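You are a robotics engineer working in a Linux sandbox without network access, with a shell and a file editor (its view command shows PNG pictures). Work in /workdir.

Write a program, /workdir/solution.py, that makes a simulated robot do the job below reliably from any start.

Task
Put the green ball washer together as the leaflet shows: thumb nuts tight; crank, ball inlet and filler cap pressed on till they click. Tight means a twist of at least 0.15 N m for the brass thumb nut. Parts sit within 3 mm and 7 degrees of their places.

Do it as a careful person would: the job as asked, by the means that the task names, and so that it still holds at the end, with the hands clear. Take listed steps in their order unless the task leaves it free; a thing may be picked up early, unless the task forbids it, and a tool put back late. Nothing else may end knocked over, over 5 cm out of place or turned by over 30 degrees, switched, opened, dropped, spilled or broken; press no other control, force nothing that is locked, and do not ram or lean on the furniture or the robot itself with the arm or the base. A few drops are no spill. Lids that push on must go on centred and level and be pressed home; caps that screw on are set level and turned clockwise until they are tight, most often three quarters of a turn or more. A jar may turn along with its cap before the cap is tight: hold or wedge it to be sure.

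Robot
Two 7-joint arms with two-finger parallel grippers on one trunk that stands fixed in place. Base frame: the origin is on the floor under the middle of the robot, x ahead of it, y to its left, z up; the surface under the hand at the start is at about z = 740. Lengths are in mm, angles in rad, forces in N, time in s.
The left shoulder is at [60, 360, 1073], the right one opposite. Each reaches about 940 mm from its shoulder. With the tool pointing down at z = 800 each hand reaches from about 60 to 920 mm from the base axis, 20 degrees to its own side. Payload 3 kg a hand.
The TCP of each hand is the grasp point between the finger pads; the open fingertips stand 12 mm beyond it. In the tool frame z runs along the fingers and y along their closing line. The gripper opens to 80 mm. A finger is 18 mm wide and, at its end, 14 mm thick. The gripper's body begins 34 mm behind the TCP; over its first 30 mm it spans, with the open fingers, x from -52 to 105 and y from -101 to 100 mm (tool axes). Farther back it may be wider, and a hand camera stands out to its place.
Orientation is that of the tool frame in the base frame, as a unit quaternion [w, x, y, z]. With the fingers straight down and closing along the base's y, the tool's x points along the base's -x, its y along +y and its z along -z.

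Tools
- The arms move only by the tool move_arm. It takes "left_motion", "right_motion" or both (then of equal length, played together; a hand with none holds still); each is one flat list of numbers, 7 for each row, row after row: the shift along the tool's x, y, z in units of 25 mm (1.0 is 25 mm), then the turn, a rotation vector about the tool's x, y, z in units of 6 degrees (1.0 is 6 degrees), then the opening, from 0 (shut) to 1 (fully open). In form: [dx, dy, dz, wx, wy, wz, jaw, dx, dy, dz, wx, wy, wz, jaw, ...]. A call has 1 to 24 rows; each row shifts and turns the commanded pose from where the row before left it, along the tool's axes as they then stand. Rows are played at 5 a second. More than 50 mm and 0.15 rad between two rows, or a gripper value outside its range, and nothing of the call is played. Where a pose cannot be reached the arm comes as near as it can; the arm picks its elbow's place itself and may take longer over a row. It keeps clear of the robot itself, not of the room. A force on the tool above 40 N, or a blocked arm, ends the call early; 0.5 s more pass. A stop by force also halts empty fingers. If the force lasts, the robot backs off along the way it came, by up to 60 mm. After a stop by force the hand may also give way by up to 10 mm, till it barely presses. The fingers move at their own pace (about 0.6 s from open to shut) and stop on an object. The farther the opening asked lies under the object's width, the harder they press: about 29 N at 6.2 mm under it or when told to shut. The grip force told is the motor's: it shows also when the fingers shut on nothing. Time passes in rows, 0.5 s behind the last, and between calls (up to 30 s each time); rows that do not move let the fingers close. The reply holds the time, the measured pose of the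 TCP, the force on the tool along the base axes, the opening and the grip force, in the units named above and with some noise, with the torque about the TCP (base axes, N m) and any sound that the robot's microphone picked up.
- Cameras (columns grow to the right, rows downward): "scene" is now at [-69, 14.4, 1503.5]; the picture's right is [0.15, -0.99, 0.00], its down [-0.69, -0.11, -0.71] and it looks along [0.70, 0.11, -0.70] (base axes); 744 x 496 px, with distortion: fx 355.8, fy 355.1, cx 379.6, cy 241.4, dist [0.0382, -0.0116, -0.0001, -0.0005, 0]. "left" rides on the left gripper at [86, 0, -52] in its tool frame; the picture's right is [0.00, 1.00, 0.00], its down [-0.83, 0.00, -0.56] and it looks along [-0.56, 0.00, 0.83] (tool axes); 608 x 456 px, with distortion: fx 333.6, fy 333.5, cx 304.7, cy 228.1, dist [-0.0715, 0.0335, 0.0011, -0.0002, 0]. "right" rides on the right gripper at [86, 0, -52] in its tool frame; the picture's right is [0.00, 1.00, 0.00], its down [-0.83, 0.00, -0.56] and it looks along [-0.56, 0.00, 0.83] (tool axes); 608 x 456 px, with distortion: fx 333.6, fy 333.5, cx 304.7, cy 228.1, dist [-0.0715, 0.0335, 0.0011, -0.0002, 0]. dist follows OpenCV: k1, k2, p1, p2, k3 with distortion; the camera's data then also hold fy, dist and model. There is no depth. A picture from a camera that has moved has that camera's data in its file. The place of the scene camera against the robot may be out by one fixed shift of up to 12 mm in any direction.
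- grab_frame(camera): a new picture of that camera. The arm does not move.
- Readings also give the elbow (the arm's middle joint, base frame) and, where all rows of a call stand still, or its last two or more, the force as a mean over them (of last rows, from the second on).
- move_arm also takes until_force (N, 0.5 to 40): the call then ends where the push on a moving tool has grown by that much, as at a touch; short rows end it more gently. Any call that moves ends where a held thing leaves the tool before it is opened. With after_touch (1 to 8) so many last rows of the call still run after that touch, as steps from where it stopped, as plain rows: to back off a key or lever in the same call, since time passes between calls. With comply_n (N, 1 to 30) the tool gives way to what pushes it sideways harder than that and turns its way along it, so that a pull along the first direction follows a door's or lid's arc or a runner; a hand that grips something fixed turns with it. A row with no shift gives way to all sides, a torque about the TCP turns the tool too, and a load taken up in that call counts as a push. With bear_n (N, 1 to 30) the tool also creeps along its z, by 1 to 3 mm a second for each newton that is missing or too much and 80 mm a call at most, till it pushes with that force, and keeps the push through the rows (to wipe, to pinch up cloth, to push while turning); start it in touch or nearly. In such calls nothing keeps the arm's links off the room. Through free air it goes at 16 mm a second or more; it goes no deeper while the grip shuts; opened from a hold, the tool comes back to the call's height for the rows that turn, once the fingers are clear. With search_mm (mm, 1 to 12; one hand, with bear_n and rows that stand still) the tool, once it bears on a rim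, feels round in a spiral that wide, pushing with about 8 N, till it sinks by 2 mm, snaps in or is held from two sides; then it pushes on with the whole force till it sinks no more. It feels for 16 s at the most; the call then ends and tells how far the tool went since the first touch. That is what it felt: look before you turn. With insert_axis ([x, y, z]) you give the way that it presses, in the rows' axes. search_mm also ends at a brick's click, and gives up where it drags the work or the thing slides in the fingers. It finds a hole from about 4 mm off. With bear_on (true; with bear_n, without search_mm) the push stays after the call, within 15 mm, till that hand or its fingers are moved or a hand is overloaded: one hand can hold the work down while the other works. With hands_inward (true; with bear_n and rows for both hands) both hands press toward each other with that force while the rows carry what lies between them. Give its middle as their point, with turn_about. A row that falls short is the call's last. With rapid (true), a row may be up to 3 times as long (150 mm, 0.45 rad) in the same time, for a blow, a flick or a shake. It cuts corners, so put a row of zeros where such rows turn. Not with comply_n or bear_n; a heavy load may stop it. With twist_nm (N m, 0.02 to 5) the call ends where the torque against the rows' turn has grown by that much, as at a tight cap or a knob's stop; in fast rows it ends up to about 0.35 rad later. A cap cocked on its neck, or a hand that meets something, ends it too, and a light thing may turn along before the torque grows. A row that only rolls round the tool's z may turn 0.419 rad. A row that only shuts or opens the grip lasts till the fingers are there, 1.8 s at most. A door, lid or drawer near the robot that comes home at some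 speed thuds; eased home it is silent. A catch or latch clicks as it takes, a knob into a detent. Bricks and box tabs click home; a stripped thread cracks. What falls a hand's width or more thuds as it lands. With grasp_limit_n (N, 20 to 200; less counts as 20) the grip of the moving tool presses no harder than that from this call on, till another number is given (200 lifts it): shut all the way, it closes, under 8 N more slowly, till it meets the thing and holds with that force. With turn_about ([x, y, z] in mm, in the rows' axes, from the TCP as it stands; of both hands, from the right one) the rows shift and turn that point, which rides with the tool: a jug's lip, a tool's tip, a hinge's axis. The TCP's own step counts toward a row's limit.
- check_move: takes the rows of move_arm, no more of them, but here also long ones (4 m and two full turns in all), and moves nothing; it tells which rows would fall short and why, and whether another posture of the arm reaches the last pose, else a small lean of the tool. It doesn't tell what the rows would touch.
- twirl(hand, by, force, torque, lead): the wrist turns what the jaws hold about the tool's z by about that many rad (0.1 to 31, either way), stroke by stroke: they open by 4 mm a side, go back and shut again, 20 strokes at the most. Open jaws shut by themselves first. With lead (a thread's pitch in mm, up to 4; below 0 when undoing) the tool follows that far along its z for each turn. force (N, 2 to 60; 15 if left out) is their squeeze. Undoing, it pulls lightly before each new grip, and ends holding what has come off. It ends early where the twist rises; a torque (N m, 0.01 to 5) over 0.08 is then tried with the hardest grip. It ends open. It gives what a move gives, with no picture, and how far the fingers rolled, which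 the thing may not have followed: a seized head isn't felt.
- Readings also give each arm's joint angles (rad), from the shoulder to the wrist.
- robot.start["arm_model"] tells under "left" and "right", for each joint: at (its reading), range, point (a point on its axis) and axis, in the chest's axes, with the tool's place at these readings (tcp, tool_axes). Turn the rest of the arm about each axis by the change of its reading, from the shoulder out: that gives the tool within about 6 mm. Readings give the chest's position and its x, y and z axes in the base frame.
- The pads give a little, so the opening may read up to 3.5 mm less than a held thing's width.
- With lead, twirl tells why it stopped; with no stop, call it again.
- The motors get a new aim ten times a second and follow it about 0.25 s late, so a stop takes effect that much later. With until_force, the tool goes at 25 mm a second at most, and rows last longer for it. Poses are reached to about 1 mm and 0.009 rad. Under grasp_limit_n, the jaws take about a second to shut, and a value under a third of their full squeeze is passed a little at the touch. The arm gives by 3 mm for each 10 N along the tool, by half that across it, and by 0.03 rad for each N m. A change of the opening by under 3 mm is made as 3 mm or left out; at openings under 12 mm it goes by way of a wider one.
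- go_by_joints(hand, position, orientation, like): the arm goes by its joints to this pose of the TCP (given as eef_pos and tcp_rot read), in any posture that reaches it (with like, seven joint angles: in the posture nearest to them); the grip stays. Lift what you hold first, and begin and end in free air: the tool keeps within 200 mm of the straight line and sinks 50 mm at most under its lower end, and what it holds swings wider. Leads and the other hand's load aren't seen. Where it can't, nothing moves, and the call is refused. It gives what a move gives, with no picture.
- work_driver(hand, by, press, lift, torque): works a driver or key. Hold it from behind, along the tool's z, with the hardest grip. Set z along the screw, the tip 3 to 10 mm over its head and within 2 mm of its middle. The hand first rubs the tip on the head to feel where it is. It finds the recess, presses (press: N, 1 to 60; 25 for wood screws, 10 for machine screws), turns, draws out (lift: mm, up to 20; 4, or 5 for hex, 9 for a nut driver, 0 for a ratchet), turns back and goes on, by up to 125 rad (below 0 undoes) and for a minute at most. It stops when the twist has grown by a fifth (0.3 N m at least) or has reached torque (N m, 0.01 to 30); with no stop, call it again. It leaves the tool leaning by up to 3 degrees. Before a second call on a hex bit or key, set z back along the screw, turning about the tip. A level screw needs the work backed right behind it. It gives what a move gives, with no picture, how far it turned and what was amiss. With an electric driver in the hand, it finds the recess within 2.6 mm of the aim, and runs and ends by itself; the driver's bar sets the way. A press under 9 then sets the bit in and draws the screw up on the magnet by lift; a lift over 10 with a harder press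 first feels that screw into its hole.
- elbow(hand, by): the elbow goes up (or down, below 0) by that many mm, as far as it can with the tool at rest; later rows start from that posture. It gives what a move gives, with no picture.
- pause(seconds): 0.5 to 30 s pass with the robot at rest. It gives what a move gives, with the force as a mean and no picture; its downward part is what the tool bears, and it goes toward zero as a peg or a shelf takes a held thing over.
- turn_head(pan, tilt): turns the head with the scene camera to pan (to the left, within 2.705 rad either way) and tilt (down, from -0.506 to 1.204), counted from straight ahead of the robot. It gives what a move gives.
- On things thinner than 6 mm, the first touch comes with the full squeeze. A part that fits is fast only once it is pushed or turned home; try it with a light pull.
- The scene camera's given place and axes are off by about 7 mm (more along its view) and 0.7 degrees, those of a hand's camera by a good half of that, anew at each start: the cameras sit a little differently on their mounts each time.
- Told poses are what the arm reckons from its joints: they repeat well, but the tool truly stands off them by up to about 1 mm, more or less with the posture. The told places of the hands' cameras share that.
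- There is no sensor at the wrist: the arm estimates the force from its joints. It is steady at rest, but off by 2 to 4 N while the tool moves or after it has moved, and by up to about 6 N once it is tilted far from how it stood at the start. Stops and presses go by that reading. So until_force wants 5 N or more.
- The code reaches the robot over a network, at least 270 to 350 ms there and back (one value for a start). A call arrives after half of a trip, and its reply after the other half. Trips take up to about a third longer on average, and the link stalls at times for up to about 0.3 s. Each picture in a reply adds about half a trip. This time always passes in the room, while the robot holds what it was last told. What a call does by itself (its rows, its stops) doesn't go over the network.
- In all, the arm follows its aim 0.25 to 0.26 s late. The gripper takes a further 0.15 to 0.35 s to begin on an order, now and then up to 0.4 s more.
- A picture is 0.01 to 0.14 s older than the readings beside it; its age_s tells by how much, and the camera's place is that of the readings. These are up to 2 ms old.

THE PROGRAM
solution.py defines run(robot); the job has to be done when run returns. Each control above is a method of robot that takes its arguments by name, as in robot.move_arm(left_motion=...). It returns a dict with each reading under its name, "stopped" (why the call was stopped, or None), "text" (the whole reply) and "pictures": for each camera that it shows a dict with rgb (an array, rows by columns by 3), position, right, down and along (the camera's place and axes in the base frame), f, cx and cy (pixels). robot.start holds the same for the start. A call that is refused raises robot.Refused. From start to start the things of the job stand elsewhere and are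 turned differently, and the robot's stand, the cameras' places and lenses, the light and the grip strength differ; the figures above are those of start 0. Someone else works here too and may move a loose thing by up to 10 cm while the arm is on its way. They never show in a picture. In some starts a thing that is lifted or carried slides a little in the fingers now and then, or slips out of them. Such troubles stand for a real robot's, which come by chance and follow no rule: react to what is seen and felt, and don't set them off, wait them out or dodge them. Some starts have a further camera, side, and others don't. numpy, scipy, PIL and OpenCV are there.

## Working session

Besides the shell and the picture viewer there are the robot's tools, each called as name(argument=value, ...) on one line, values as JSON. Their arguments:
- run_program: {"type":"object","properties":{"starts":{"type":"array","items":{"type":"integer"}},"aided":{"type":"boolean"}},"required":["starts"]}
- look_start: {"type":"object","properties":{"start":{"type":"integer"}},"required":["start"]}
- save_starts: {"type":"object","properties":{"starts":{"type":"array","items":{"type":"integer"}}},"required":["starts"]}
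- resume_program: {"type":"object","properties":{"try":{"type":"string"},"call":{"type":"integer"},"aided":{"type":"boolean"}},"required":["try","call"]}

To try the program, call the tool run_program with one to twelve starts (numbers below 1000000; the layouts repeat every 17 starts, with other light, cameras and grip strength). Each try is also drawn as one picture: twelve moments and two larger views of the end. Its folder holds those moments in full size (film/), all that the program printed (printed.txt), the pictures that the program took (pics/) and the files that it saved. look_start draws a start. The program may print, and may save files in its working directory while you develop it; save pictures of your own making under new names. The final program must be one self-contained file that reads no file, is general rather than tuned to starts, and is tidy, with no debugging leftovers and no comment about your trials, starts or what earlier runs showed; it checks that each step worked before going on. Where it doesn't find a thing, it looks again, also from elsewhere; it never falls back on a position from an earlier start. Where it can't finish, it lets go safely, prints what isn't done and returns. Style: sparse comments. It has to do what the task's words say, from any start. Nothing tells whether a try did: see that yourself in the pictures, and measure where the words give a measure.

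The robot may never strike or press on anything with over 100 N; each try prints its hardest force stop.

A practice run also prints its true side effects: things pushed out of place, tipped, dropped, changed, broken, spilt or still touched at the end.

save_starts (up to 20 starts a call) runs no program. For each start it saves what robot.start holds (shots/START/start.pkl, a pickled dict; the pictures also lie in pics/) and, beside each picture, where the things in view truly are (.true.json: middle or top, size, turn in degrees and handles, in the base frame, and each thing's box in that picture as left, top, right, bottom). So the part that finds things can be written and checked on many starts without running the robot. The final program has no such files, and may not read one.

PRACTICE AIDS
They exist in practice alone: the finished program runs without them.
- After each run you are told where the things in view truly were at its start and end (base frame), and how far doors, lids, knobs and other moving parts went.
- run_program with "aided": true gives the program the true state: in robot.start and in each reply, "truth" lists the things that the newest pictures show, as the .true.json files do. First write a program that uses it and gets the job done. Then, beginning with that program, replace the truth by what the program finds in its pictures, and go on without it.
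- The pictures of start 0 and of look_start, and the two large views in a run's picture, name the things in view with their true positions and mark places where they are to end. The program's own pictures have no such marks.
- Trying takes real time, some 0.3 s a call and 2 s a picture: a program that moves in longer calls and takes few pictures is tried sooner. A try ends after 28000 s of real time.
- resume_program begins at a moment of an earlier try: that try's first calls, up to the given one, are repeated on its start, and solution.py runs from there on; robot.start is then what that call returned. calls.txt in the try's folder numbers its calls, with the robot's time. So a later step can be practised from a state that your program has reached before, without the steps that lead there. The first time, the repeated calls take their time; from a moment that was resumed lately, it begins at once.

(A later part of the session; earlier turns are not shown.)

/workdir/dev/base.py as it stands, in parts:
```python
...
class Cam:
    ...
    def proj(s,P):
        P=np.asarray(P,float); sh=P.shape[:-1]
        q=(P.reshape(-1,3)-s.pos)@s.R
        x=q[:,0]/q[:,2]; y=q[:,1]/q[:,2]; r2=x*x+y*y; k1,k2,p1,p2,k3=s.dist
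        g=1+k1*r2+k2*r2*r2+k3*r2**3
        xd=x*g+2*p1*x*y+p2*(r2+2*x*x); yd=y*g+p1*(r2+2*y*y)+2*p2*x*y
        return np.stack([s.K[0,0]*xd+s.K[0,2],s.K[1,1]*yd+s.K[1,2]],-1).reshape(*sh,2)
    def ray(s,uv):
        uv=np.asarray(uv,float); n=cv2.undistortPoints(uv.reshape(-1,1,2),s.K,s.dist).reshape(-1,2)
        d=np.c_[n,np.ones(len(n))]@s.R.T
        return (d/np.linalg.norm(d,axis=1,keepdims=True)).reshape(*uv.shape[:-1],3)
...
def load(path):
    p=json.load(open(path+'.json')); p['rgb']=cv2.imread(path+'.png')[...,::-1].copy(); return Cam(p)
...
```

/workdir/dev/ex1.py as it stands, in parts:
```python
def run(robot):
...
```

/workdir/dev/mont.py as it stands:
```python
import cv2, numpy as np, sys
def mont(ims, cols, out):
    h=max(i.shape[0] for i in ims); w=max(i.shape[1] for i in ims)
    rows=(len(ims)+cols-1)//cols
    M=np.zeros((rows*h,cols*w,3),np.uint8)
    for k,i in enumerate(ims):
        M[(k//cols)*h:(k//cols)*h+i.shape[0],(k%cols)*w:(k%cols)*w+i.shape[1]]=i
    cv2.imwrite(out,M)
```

View /workdir/v/s0.png

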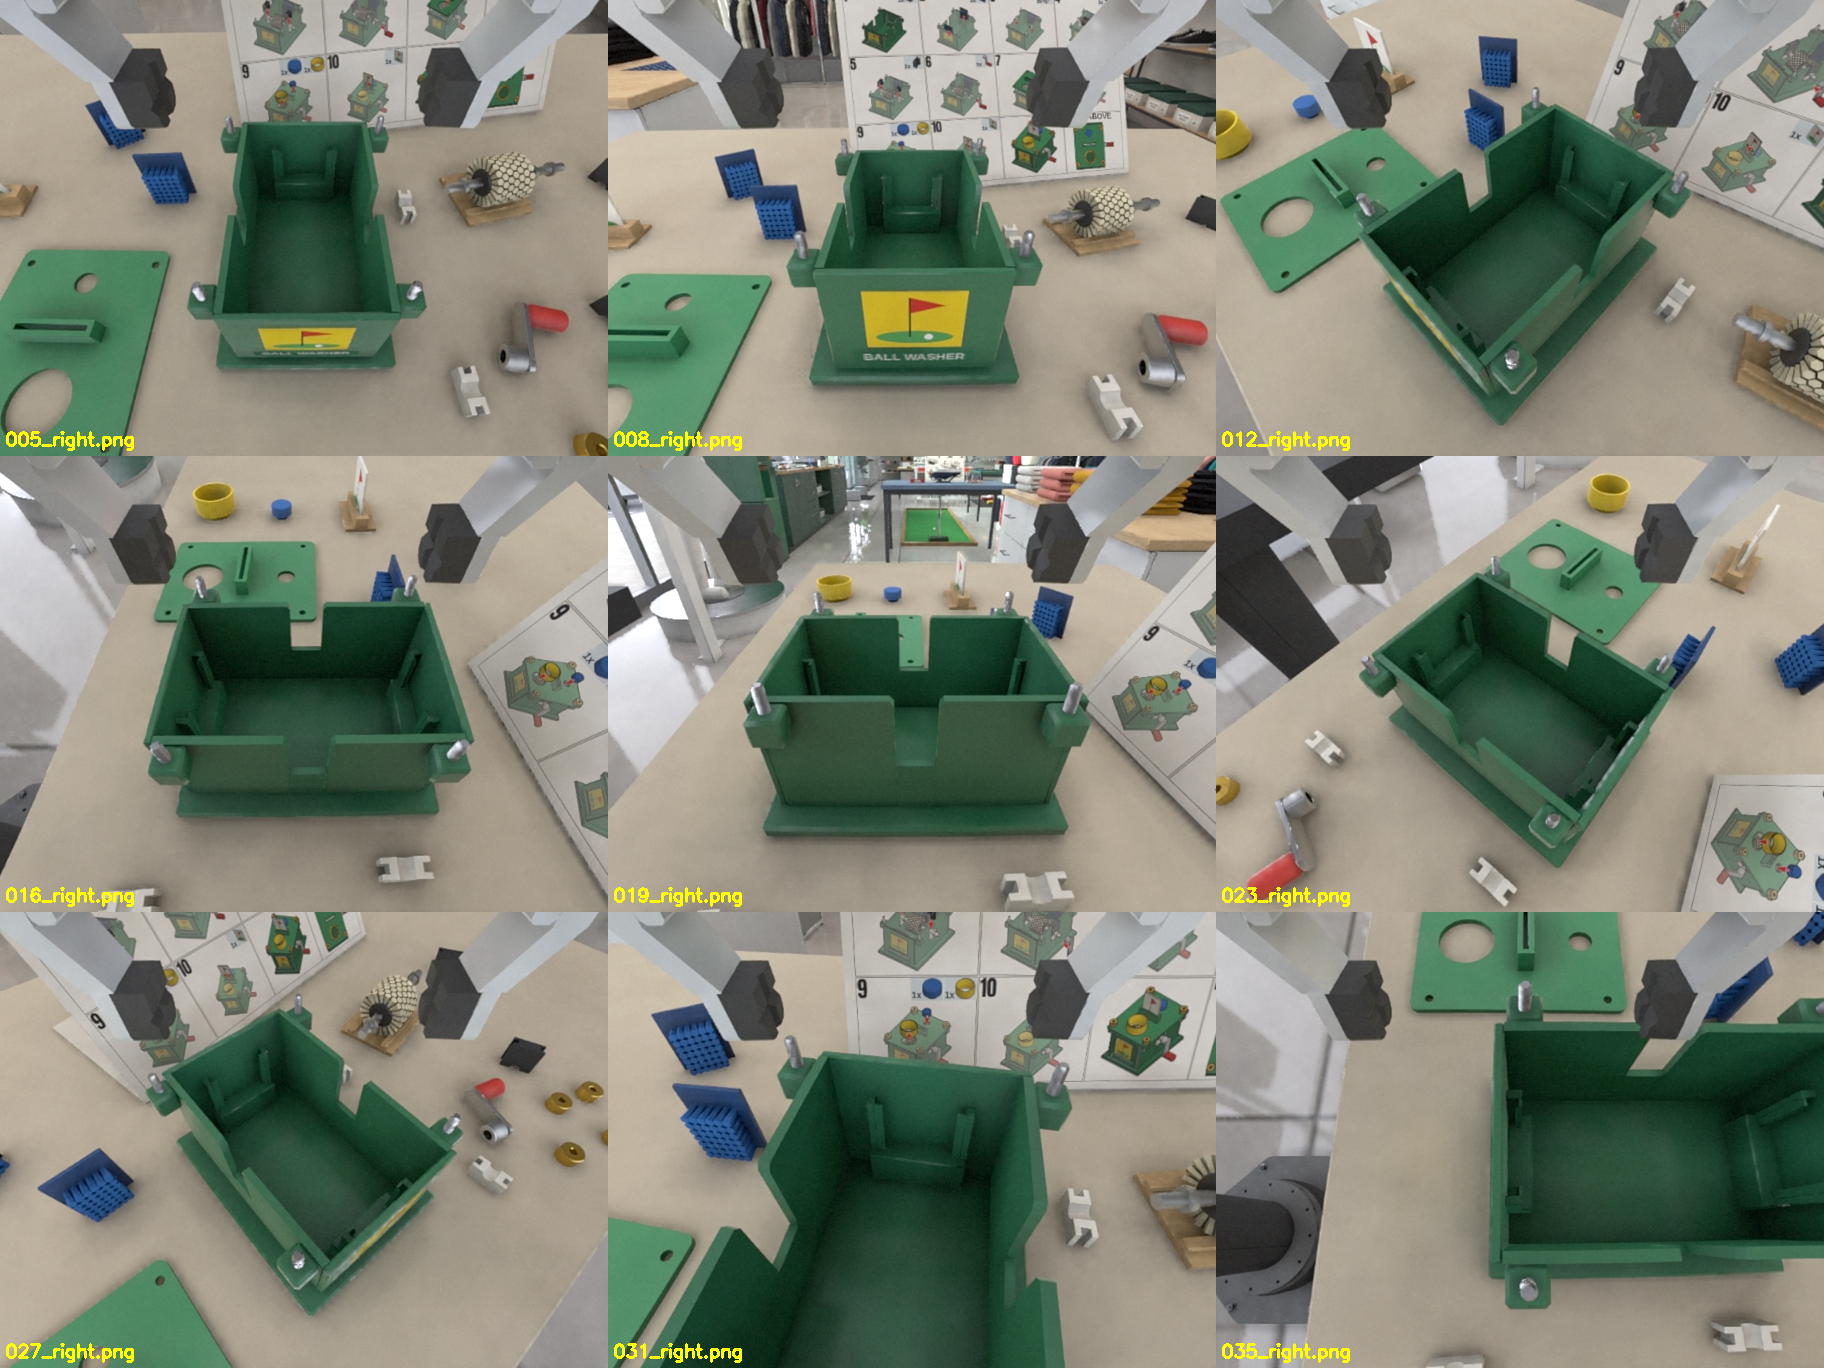

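View /workdir/v/s1.png

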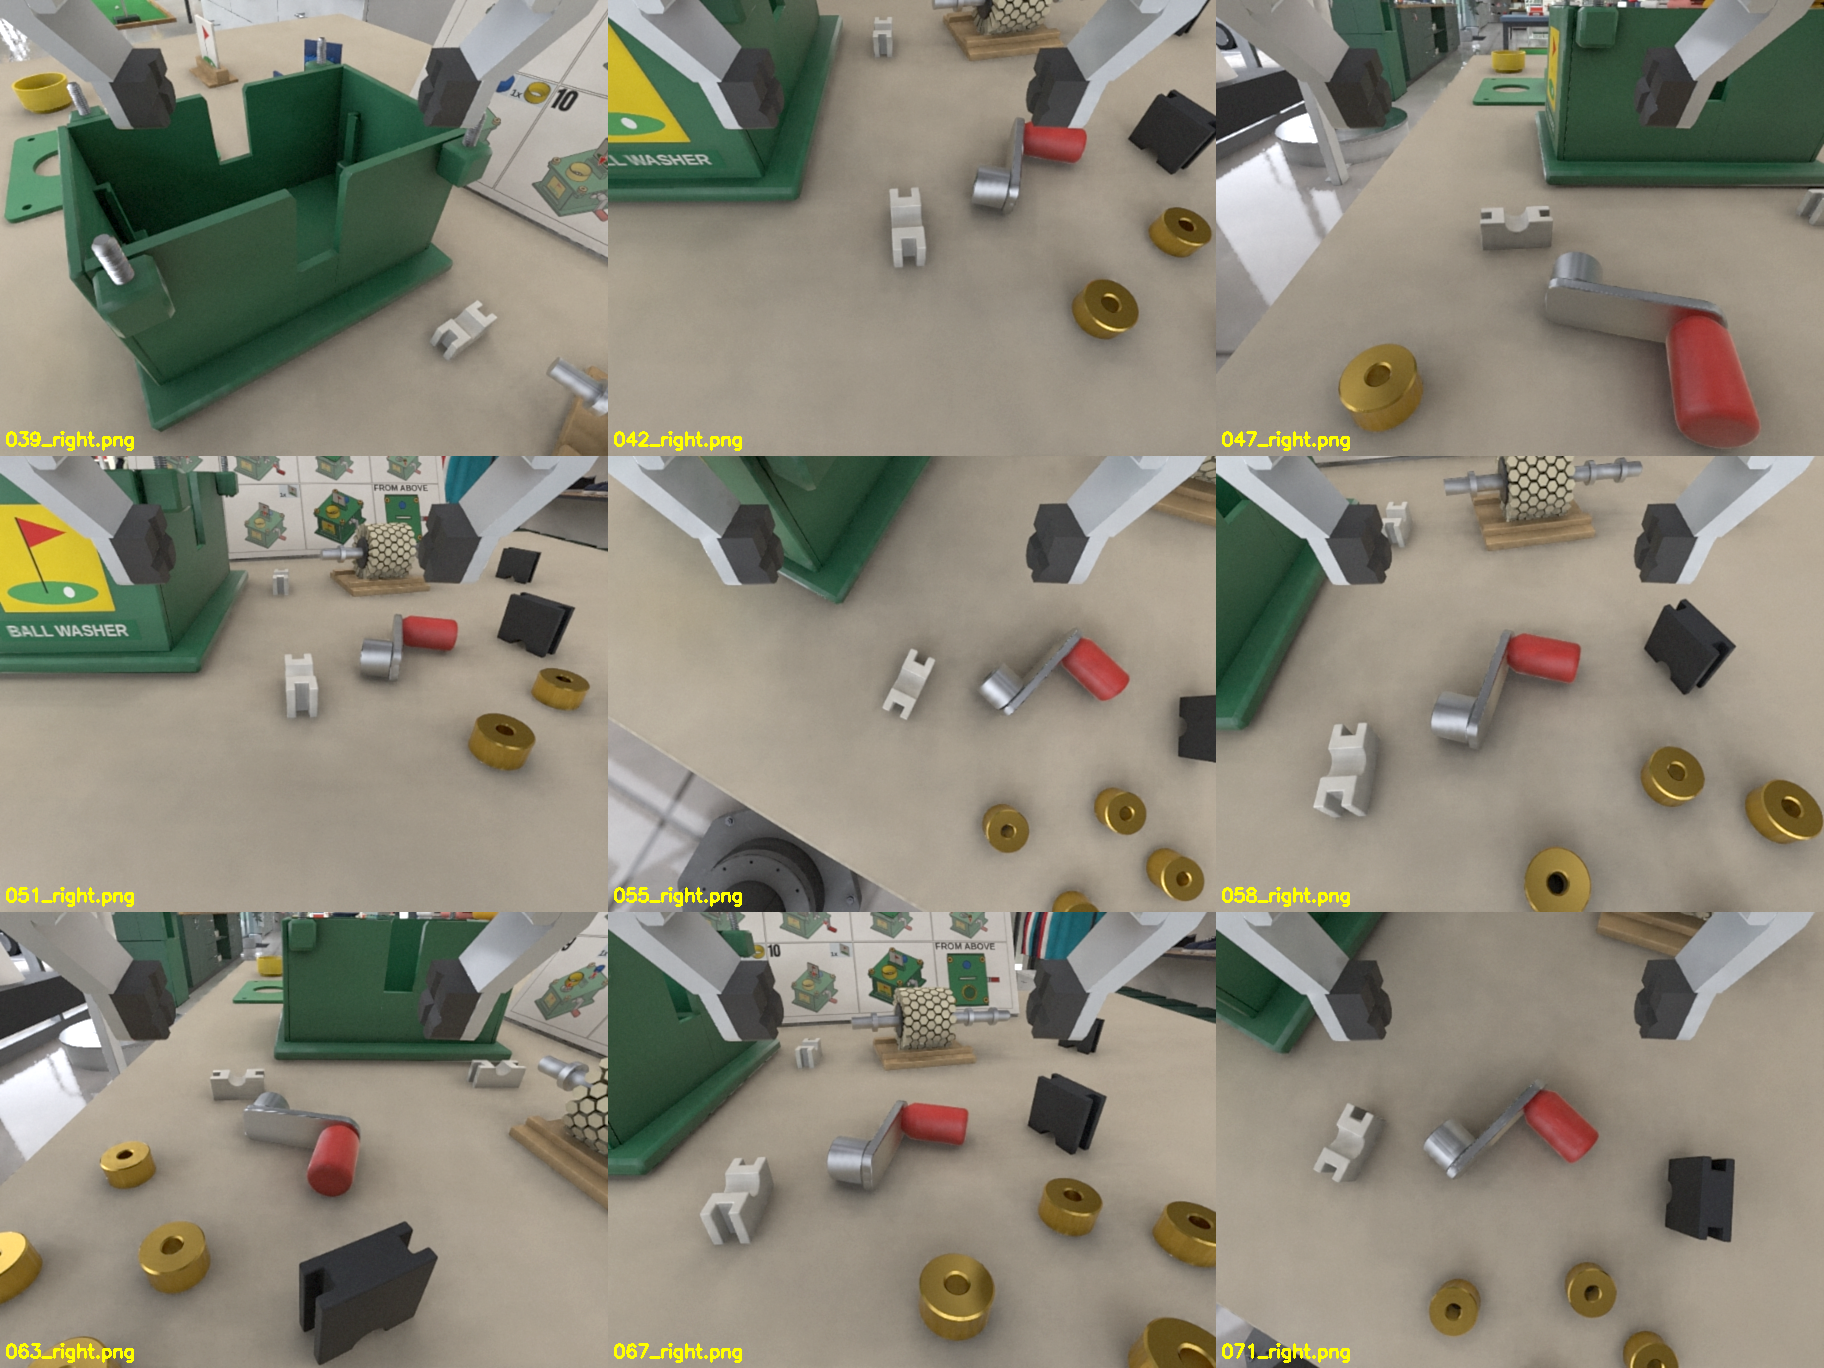

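View /workdir/v/s2.png

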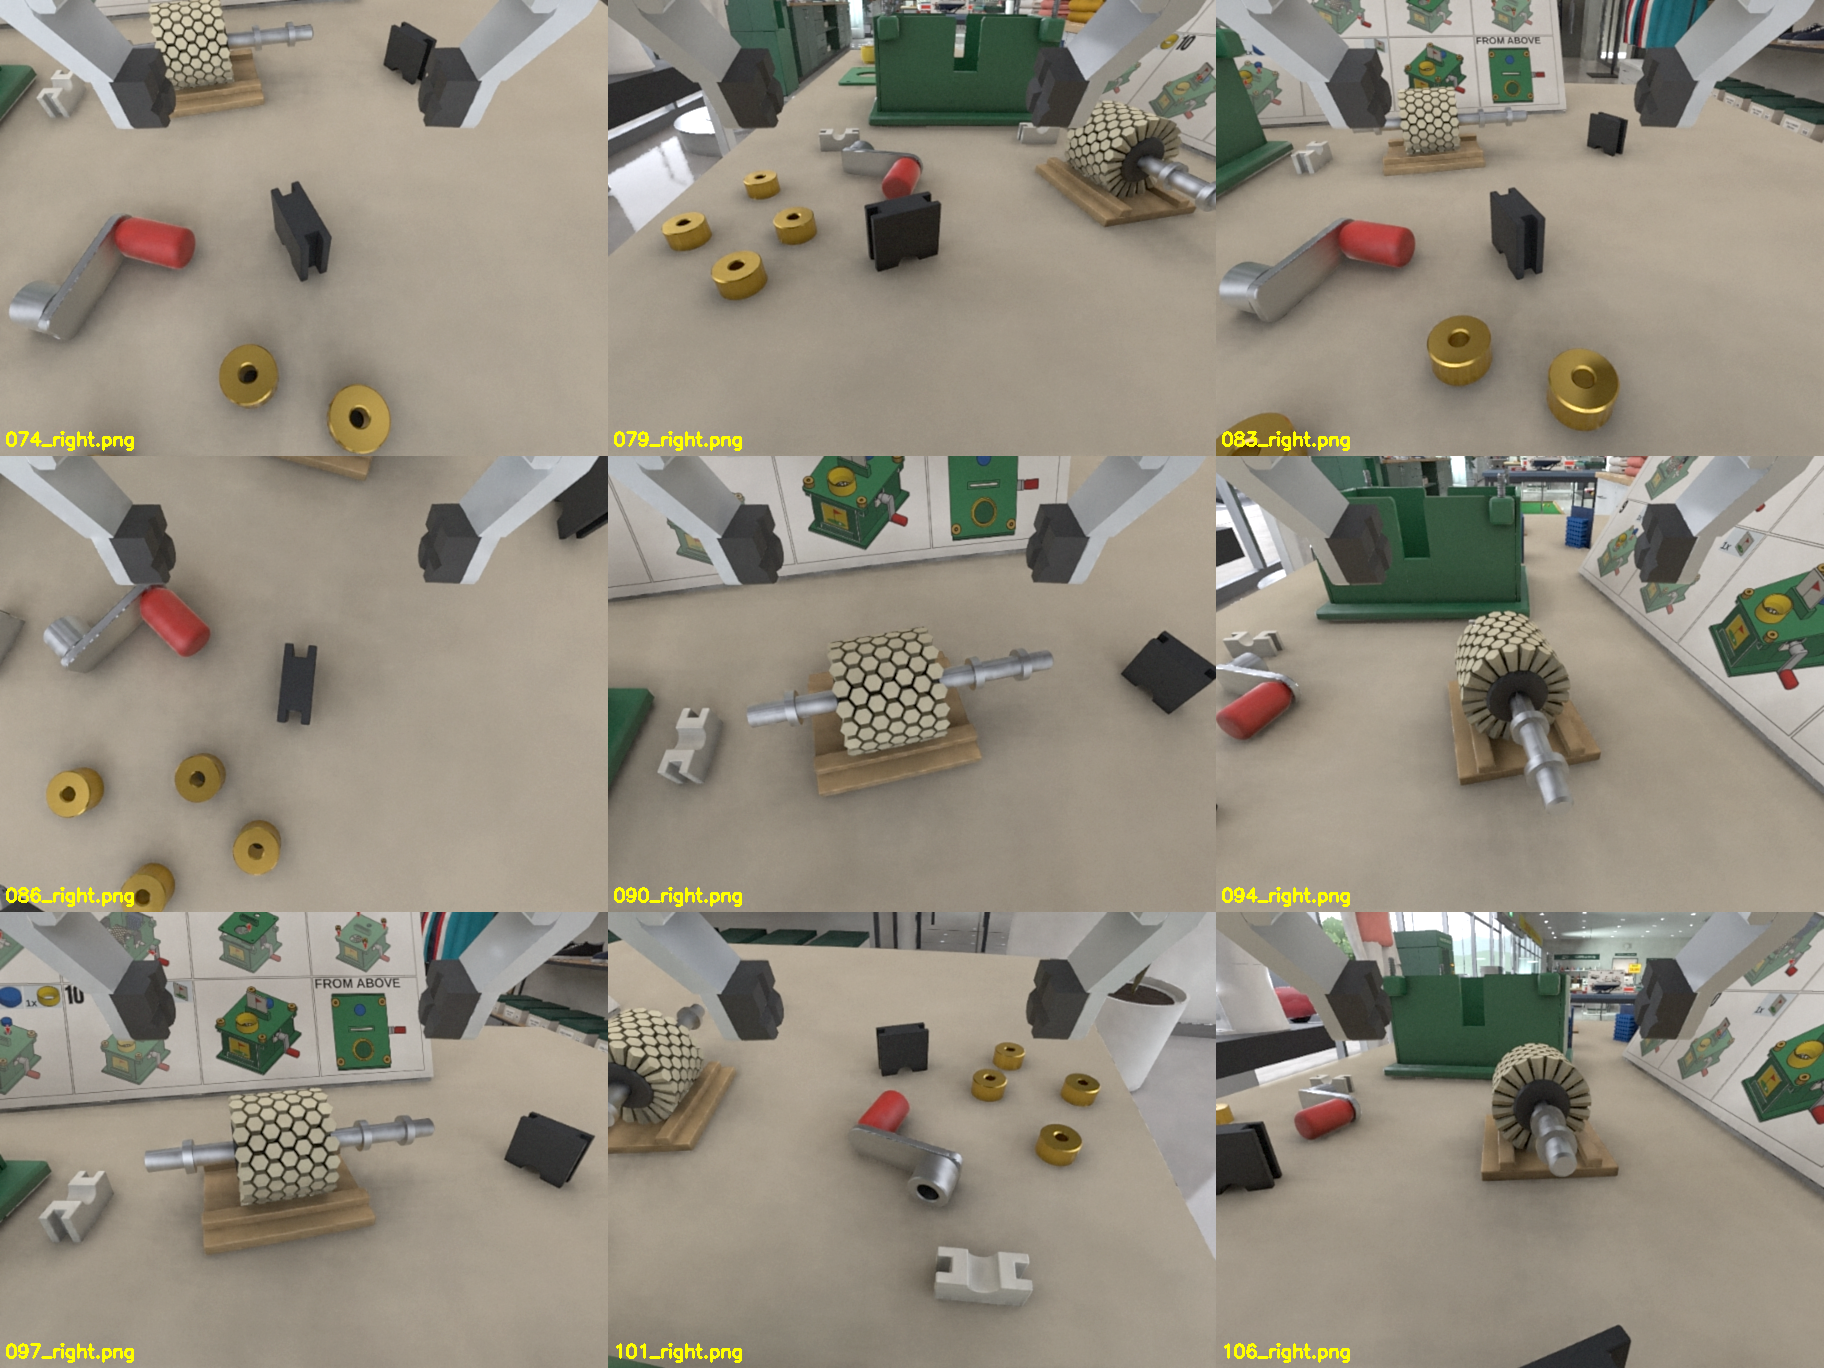

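View /workdir/v/s3.png

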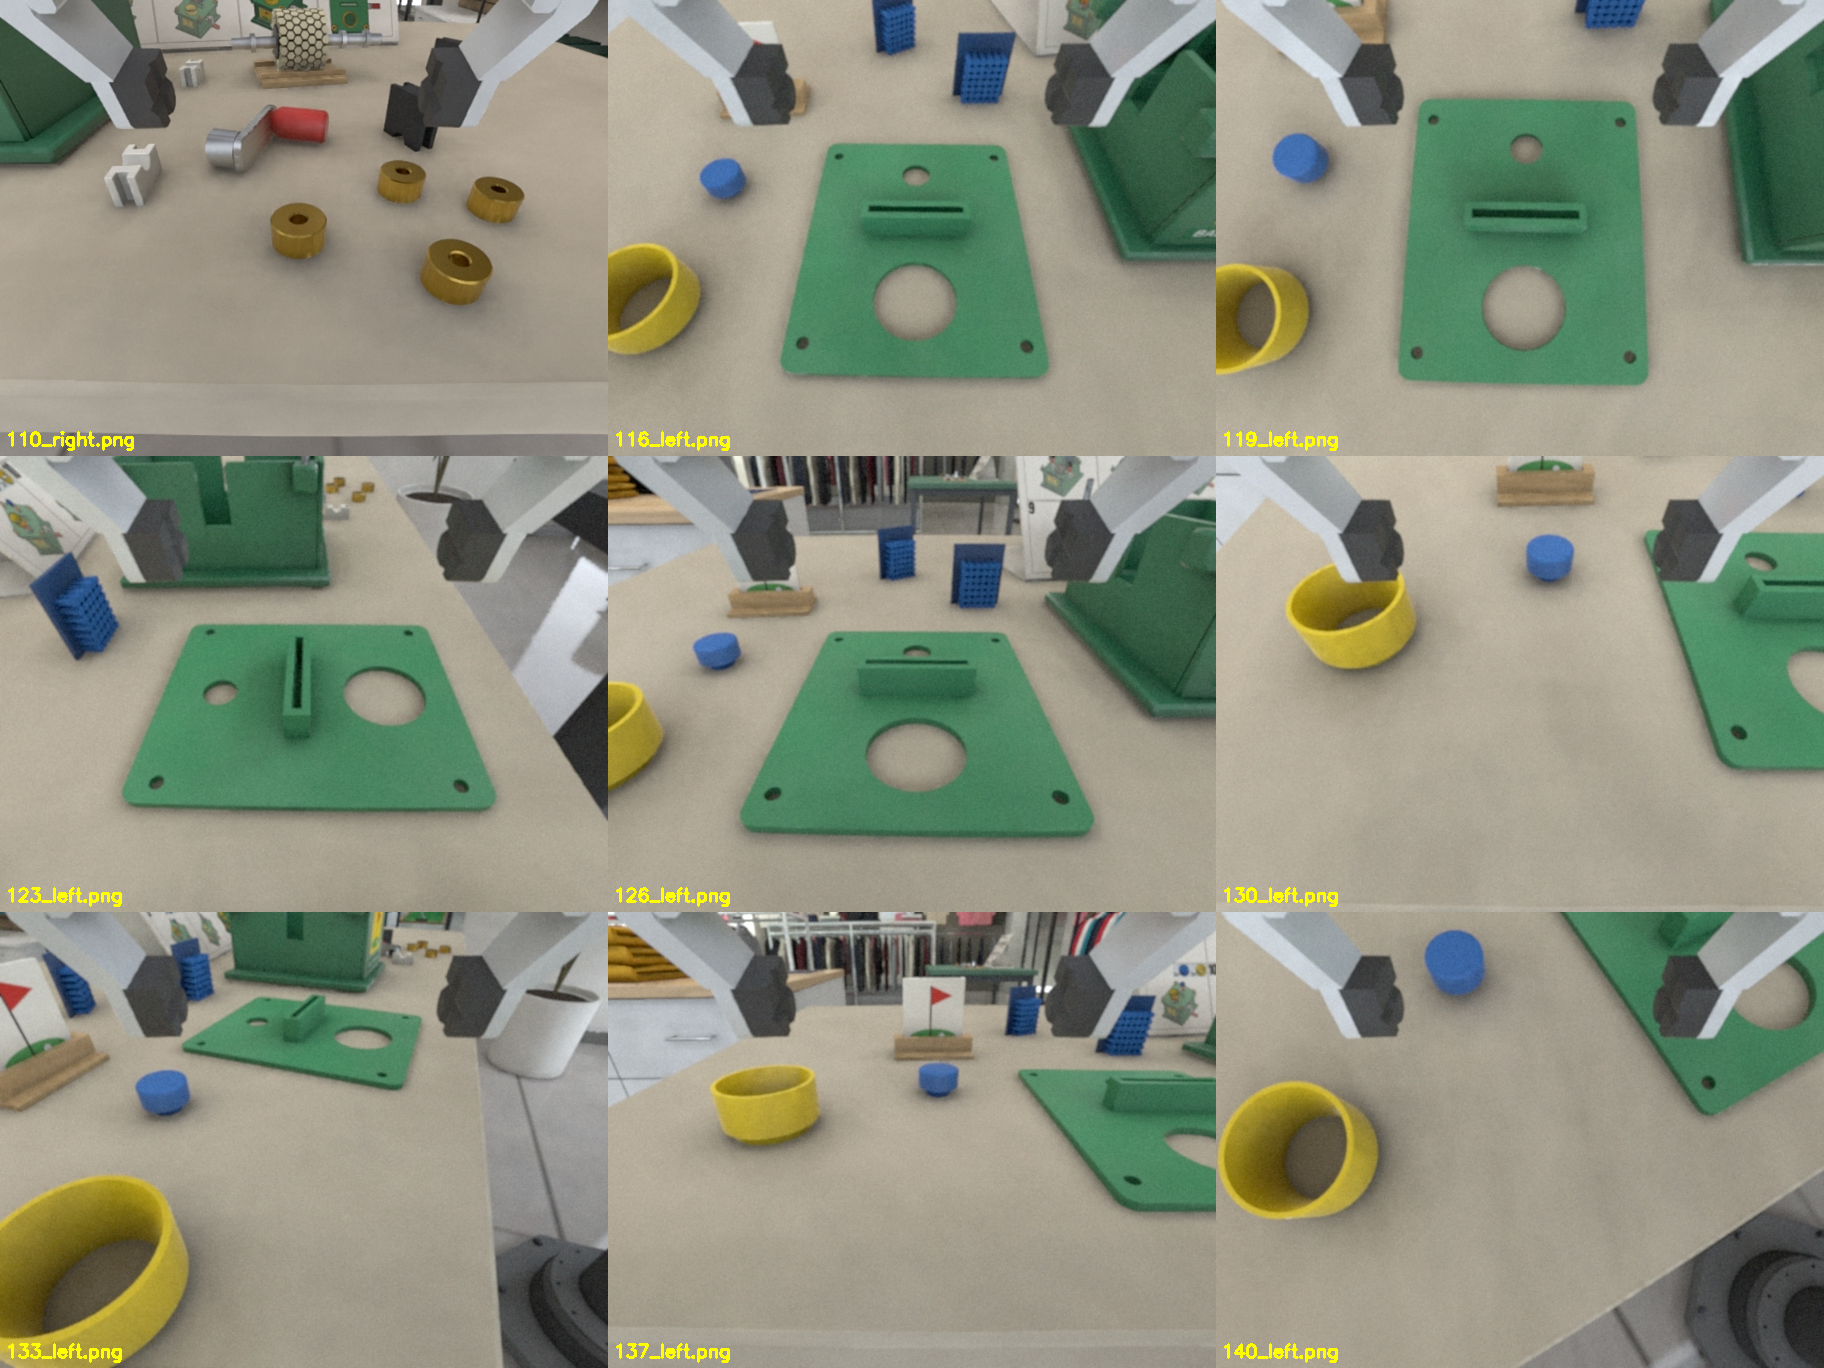

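View /workdir/v/s4.png

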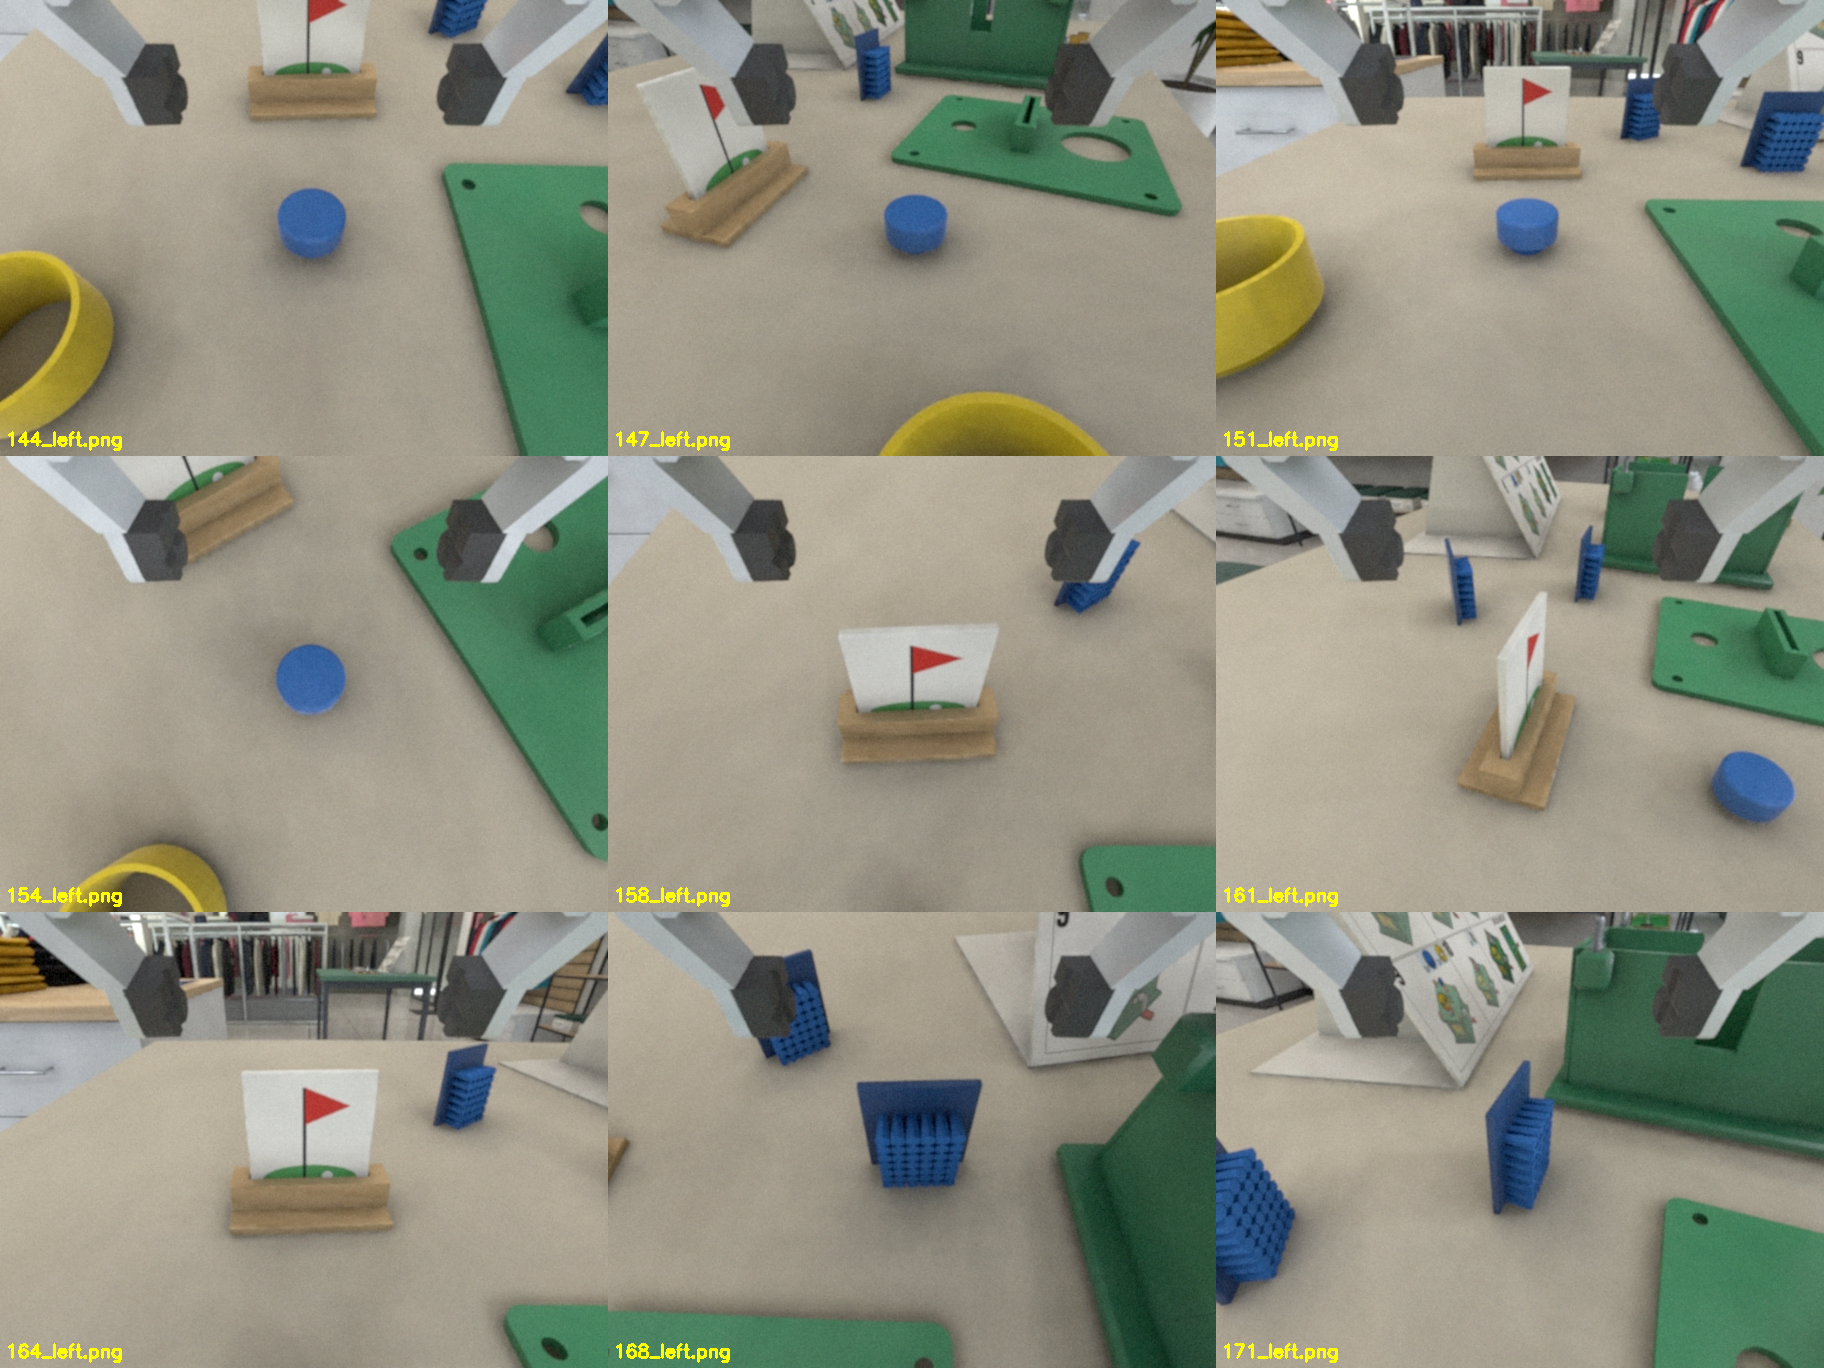

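View /workdir/v/s5.png

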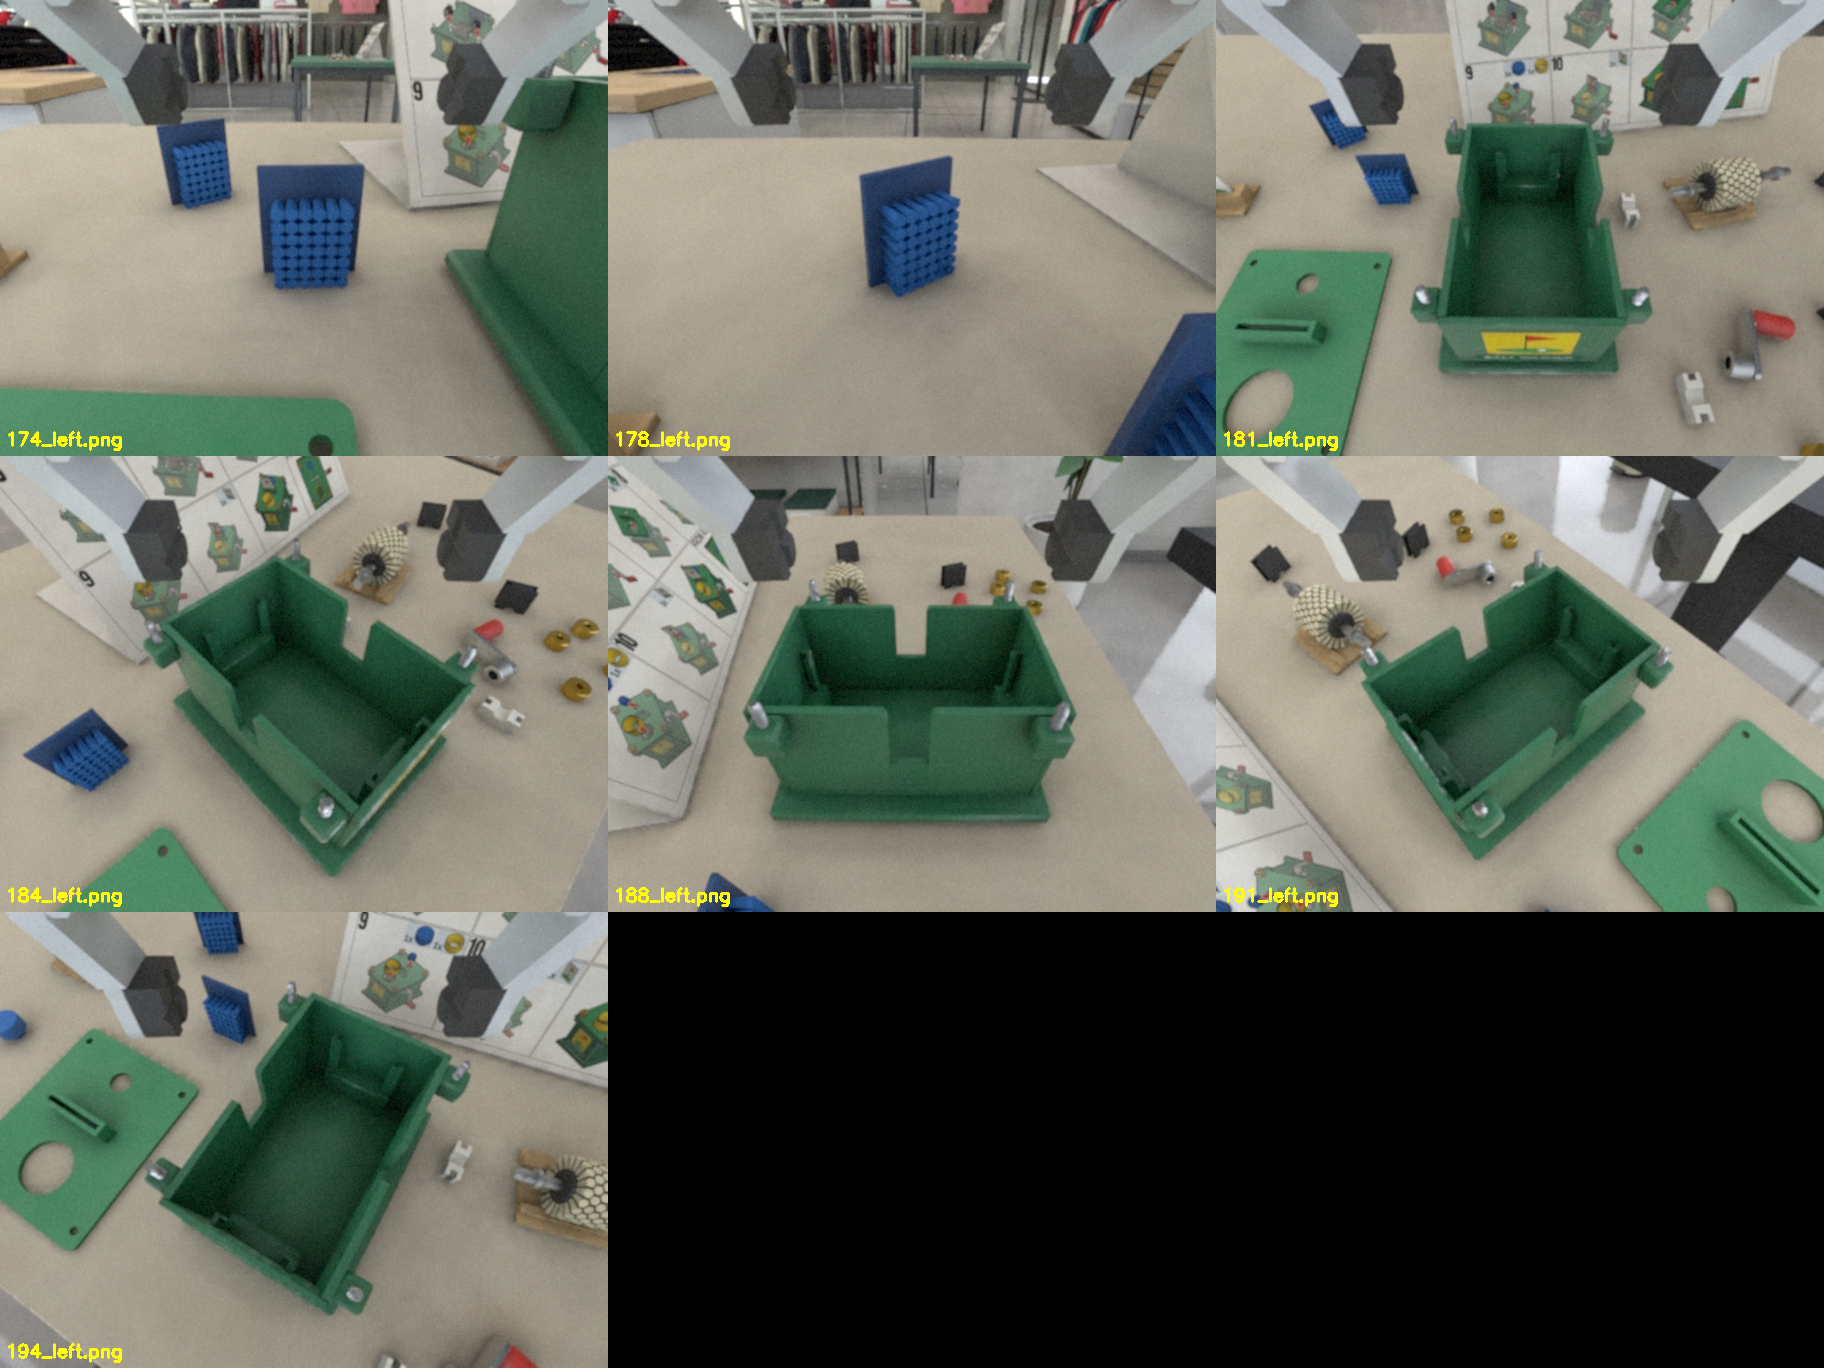

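```bash
cd /workdir; cat > dev/ba.py <<'E'
import sys,glob,itertools; sys.path.insert(0,'dev')
from base import *
from scipy.optimize import least_squares
np.set_printoptions(suppress=True,precision=3,linewidth=200)
def feats(c):
    g=cv2.cvtColor(c.rgb,cv2.COLOR_RGB2GRAY); g=(255*(g/255.)**0.7).astype(np.uint8)
    m=np.full(g.shape,255,np.uint8); m[320:,:200]=0; m[320:,410:]=0
    k,d=cv2.SIFT_create(contrastThreshold=0.015).detectAndCompute(g,m)
    d=np.sqrt(d/d.sum(1,keepdims=True))
    return np.array([p.pt for p in k])-0.25,d
def pairs(cams):
    F=[feats(c) for c in cams]; out=[]
    for i,j in itertools.combinations(range(len(cams)),2):
        m=cv2.BFMatcher().knnMatch(F[i][1],F[j][1],k=2)
        m=[a for a,b in m if a.distance<0.72*b.distance]
        if len(m)<8: continue
        a=F[i][0][[x.queryIdx for x in m]]; b=F[j][0][[x.trainIdx for x in m]]
        ra=cams[i].ray(a); rb=cams[j].ray(b)
        e=epi(cams[i].pos,ra,cams[j].pos,rb)
        ok=np.abs(e)<12
        if ok.sum()>=8: out.append((i,j,ra[ok]@cams[i].R,rb[ok]@cams[j].R))
    return out
def epi(pa,ra,pb,rb):
    t=pb-pa; t=t/np.linalg.norm(t); na=np.cross(t,ra); nb=np.cross(t,rb)
    return (na*rb).sum(1)/np.sqrt((na*na).sum(1)+(nb*nb).sum(1))*333
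if __name__=='__main__':
  res={}
  for h in ('right','left'):
    fs=[f for r in sys.argv[1:] for f in sorted(glob.glob(f'runs/{r}/pics/*_{h}.png'))[1:]]
    cams=[load(f[:-4]) for f in fs]
    P=pairs(cams); print(h,len(cams),len(P),sum(len(p[2]) for p in P))
    def r(x):
        D=Rot.from_rotvec(x[3:6]/333).as_matrix()
        C=[(c.pos+c.R@x[:3],c.R@D) for c in cams]
        return np.concatenate([epi(C[i][0],a@C[i][1].T,C[j][0],b@C[j][1].T) for i,j,a,b in P])
    s=least_squares(r,np.zeros(6),loss='soft_l1',f_scale=0.5); s=least_squares(r,s.x,loss='cauchy',f_scale=0.5)
    print(s.x[:3],np.degrees(s.x[3:]/333),np.median(np.abs(r(np.zeros(6)))),np.median(np.abs(s.fun)),np.sqrt(np.diag(np.linalg.inv(s.jac.T@s.jac)))*0.4)
    res[h]=s.x
  print(res)
E
time python3 dev/ba.py 007_start0 004_start0 005_start0; python3 dev/ba.py 007_start0;  python3 dev/ba.py 006_start7
```

```text
right 46 486 41016
[-1.013 -0.718 -3.963] [-0.363 -0.247  0.222] 0.6380343915678504 0.19206071022818752 [0.029 0.041 0.023 0.019 0.018 0.007]
left 30 88 3724
[ 2.135 -0.684 -1.02 ] [-0.547  0.379 -0.057] 0.6315977513596502 0.28364216478947857 [0.101 0.108 0.051 0.071 0.093 0.042]
{'right': array([-1.013, -0.718, -3.963, -2.108, -1.436,  1.29 ]), 'left': array([ 2.135, -0.684, -1.02 , -3.181,  2.204, -0.334])}
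right 28 118 3227
[-1.202 -1.186 -3.773] [-0.376 -0.213  0.173] 0.6448685209239251 0.24808823656803783 [0.08  0.109 0.115 0.071 0.08  0.064]
left 24 55 1135
[ 1.867 -0.216 -0.728] [-0.483  0.434 -0.189] 0.7454188914407638 0.35886545961431393 [0.207 0.331 0.209 0.218 0.184 0.166]
{'right': array([-1.202, -1.186, -3.773, -2.184, -1.236,  1.004]), 'left': array([ 1.867, -0.216, -0.728, -2.809,  2.521, -1.098])}
right 28 116 3558
[ 2.489 -2.893 -4.444] [-0.103 -0.548  0.017] 0.7110525838099975 0.29132429738055676 [0.109 0.136 0.137 0.087 0.096 0.08 ]
left 24 57 1502
[-4.301  1.965  2.829] [-0.197 -0.336  0.207] 1.1667212120812478 0.283747791281106 [0.155 0.212 0.146 0.123 0.124 0.098]
{'right': array([ 2.489, -2.893, -4.444, -0.597, -3.186,  0.101]), 'left': array([-4.301,  1.965,  2.829, -1.144, -1.951,  1.201])}
real	0m15.358s
user	0m25.749s
sys	0m0.629s
```

```bash
cd /workdir; cat > dev/tools.py <<'E'
import sys,glob; sys.path.insert(0,'/workdir/dev')
from base import *
from mont import mont
np.set_printoptions(suppress=True,precision=2,linewidth=200)
CAL={0:{'right':np.array([-1.013,-0.718,-3.963,-2.108,-1.436,1.29]),'left':np.array([2.135,-0.684,-1.02,-3.181,2.204,-0.334])},
     7:{'right':np.array([2.489,-2.893,-4.444,-0.597,-3.186,0.101]),'left':np.array([-4.301,1.965,2.829,-1.144,-1.951,1.201])}}
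def cal(name,run='007_start0'):
    c=load(f'/workdir/runs/{run}/pics/{name}'); x=CAL[int(run.split('start')[1])][name.split('_')[1]]
    c.pos=c.pos+c.R@x[:3]; c.R=c.R@Rot.from_rotvec(x[3:]/333).as_matrix(); return c
def rect(c,O,U,V,ur,vr,k=5,grid=10,gam=0.6,gain=170):
    u=np.arange(ur[0],ur[1],1/k); v=np.arange(vr[1],vr[0],-1/k)
    P=np.array(O,float)+u[None,:,None]*np.array(U,float)+v[:,None,None]*np.array(V,float)
    uv=c.proj(P).astype(np.float32)
    i=cv2.remap(c.rgb[...,::-1].copy(),uv[...,0],uv[...,1],cv2.INTER_CUBIC)
    i=(255*np.clip(i/gain,0,1)**gam).astype(np.uint8); o=i.copy()
    for a in range(int(np.ceil(ur[0]/grid))*grid,int(ur[1]),grid):
        x=int(round((a-ur[0])*k)); cv2.line(o,(x,0),(x,len(v)),(255,255,255),1)
    for a in range(int(np.ceil(vr[0]/grid))*grid,int(vr[1]),grid):
        y=int(round((vr[1]-a)*k)); cv2.line(o,(0,y),(len(u),y),(255,255,255),1)
    i=cv2.addWeighted(i,.75,o,.25,0)
    for a in range(int(np.ceil(ur[0]/grid))*grid,int(ur[1]),grid):
        cv2.putText(i,str(a),(int((a-ur[0])*k)+1,12),0,0.4,(0,0,255),1)
    for a in range(int(np.ceil(vr[0]/grid))*grid,int(vr[1]),grid):
        cv2.putText(i,str(a),(1,int((vr[1]-a)*k)-2),0,0.4,(0,0,255),1)
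    return i
E
python3 - <<'E'
import sys; sys.path.insert(0,'dev')
from tools import *
O=np.array([720,50,740.]); X,Y,Z=np.eye(3)
mont([rect(cal('016_right'),O+100*Z,X,Y,(-105,105),(-85,85),4),rect(cal('035_right'),O+100*Z,X,Y,(-105,105),(-85,85),4),
rect(cal('019_right'),O-53*Y,X,Z,(-105,105),(-20,130),4),rect(cal('008_right'),O-87*X,-Y,Z,(-105,105),(-20,130),4)],2,'v/a.png')
E
```

```text
(no output)
```

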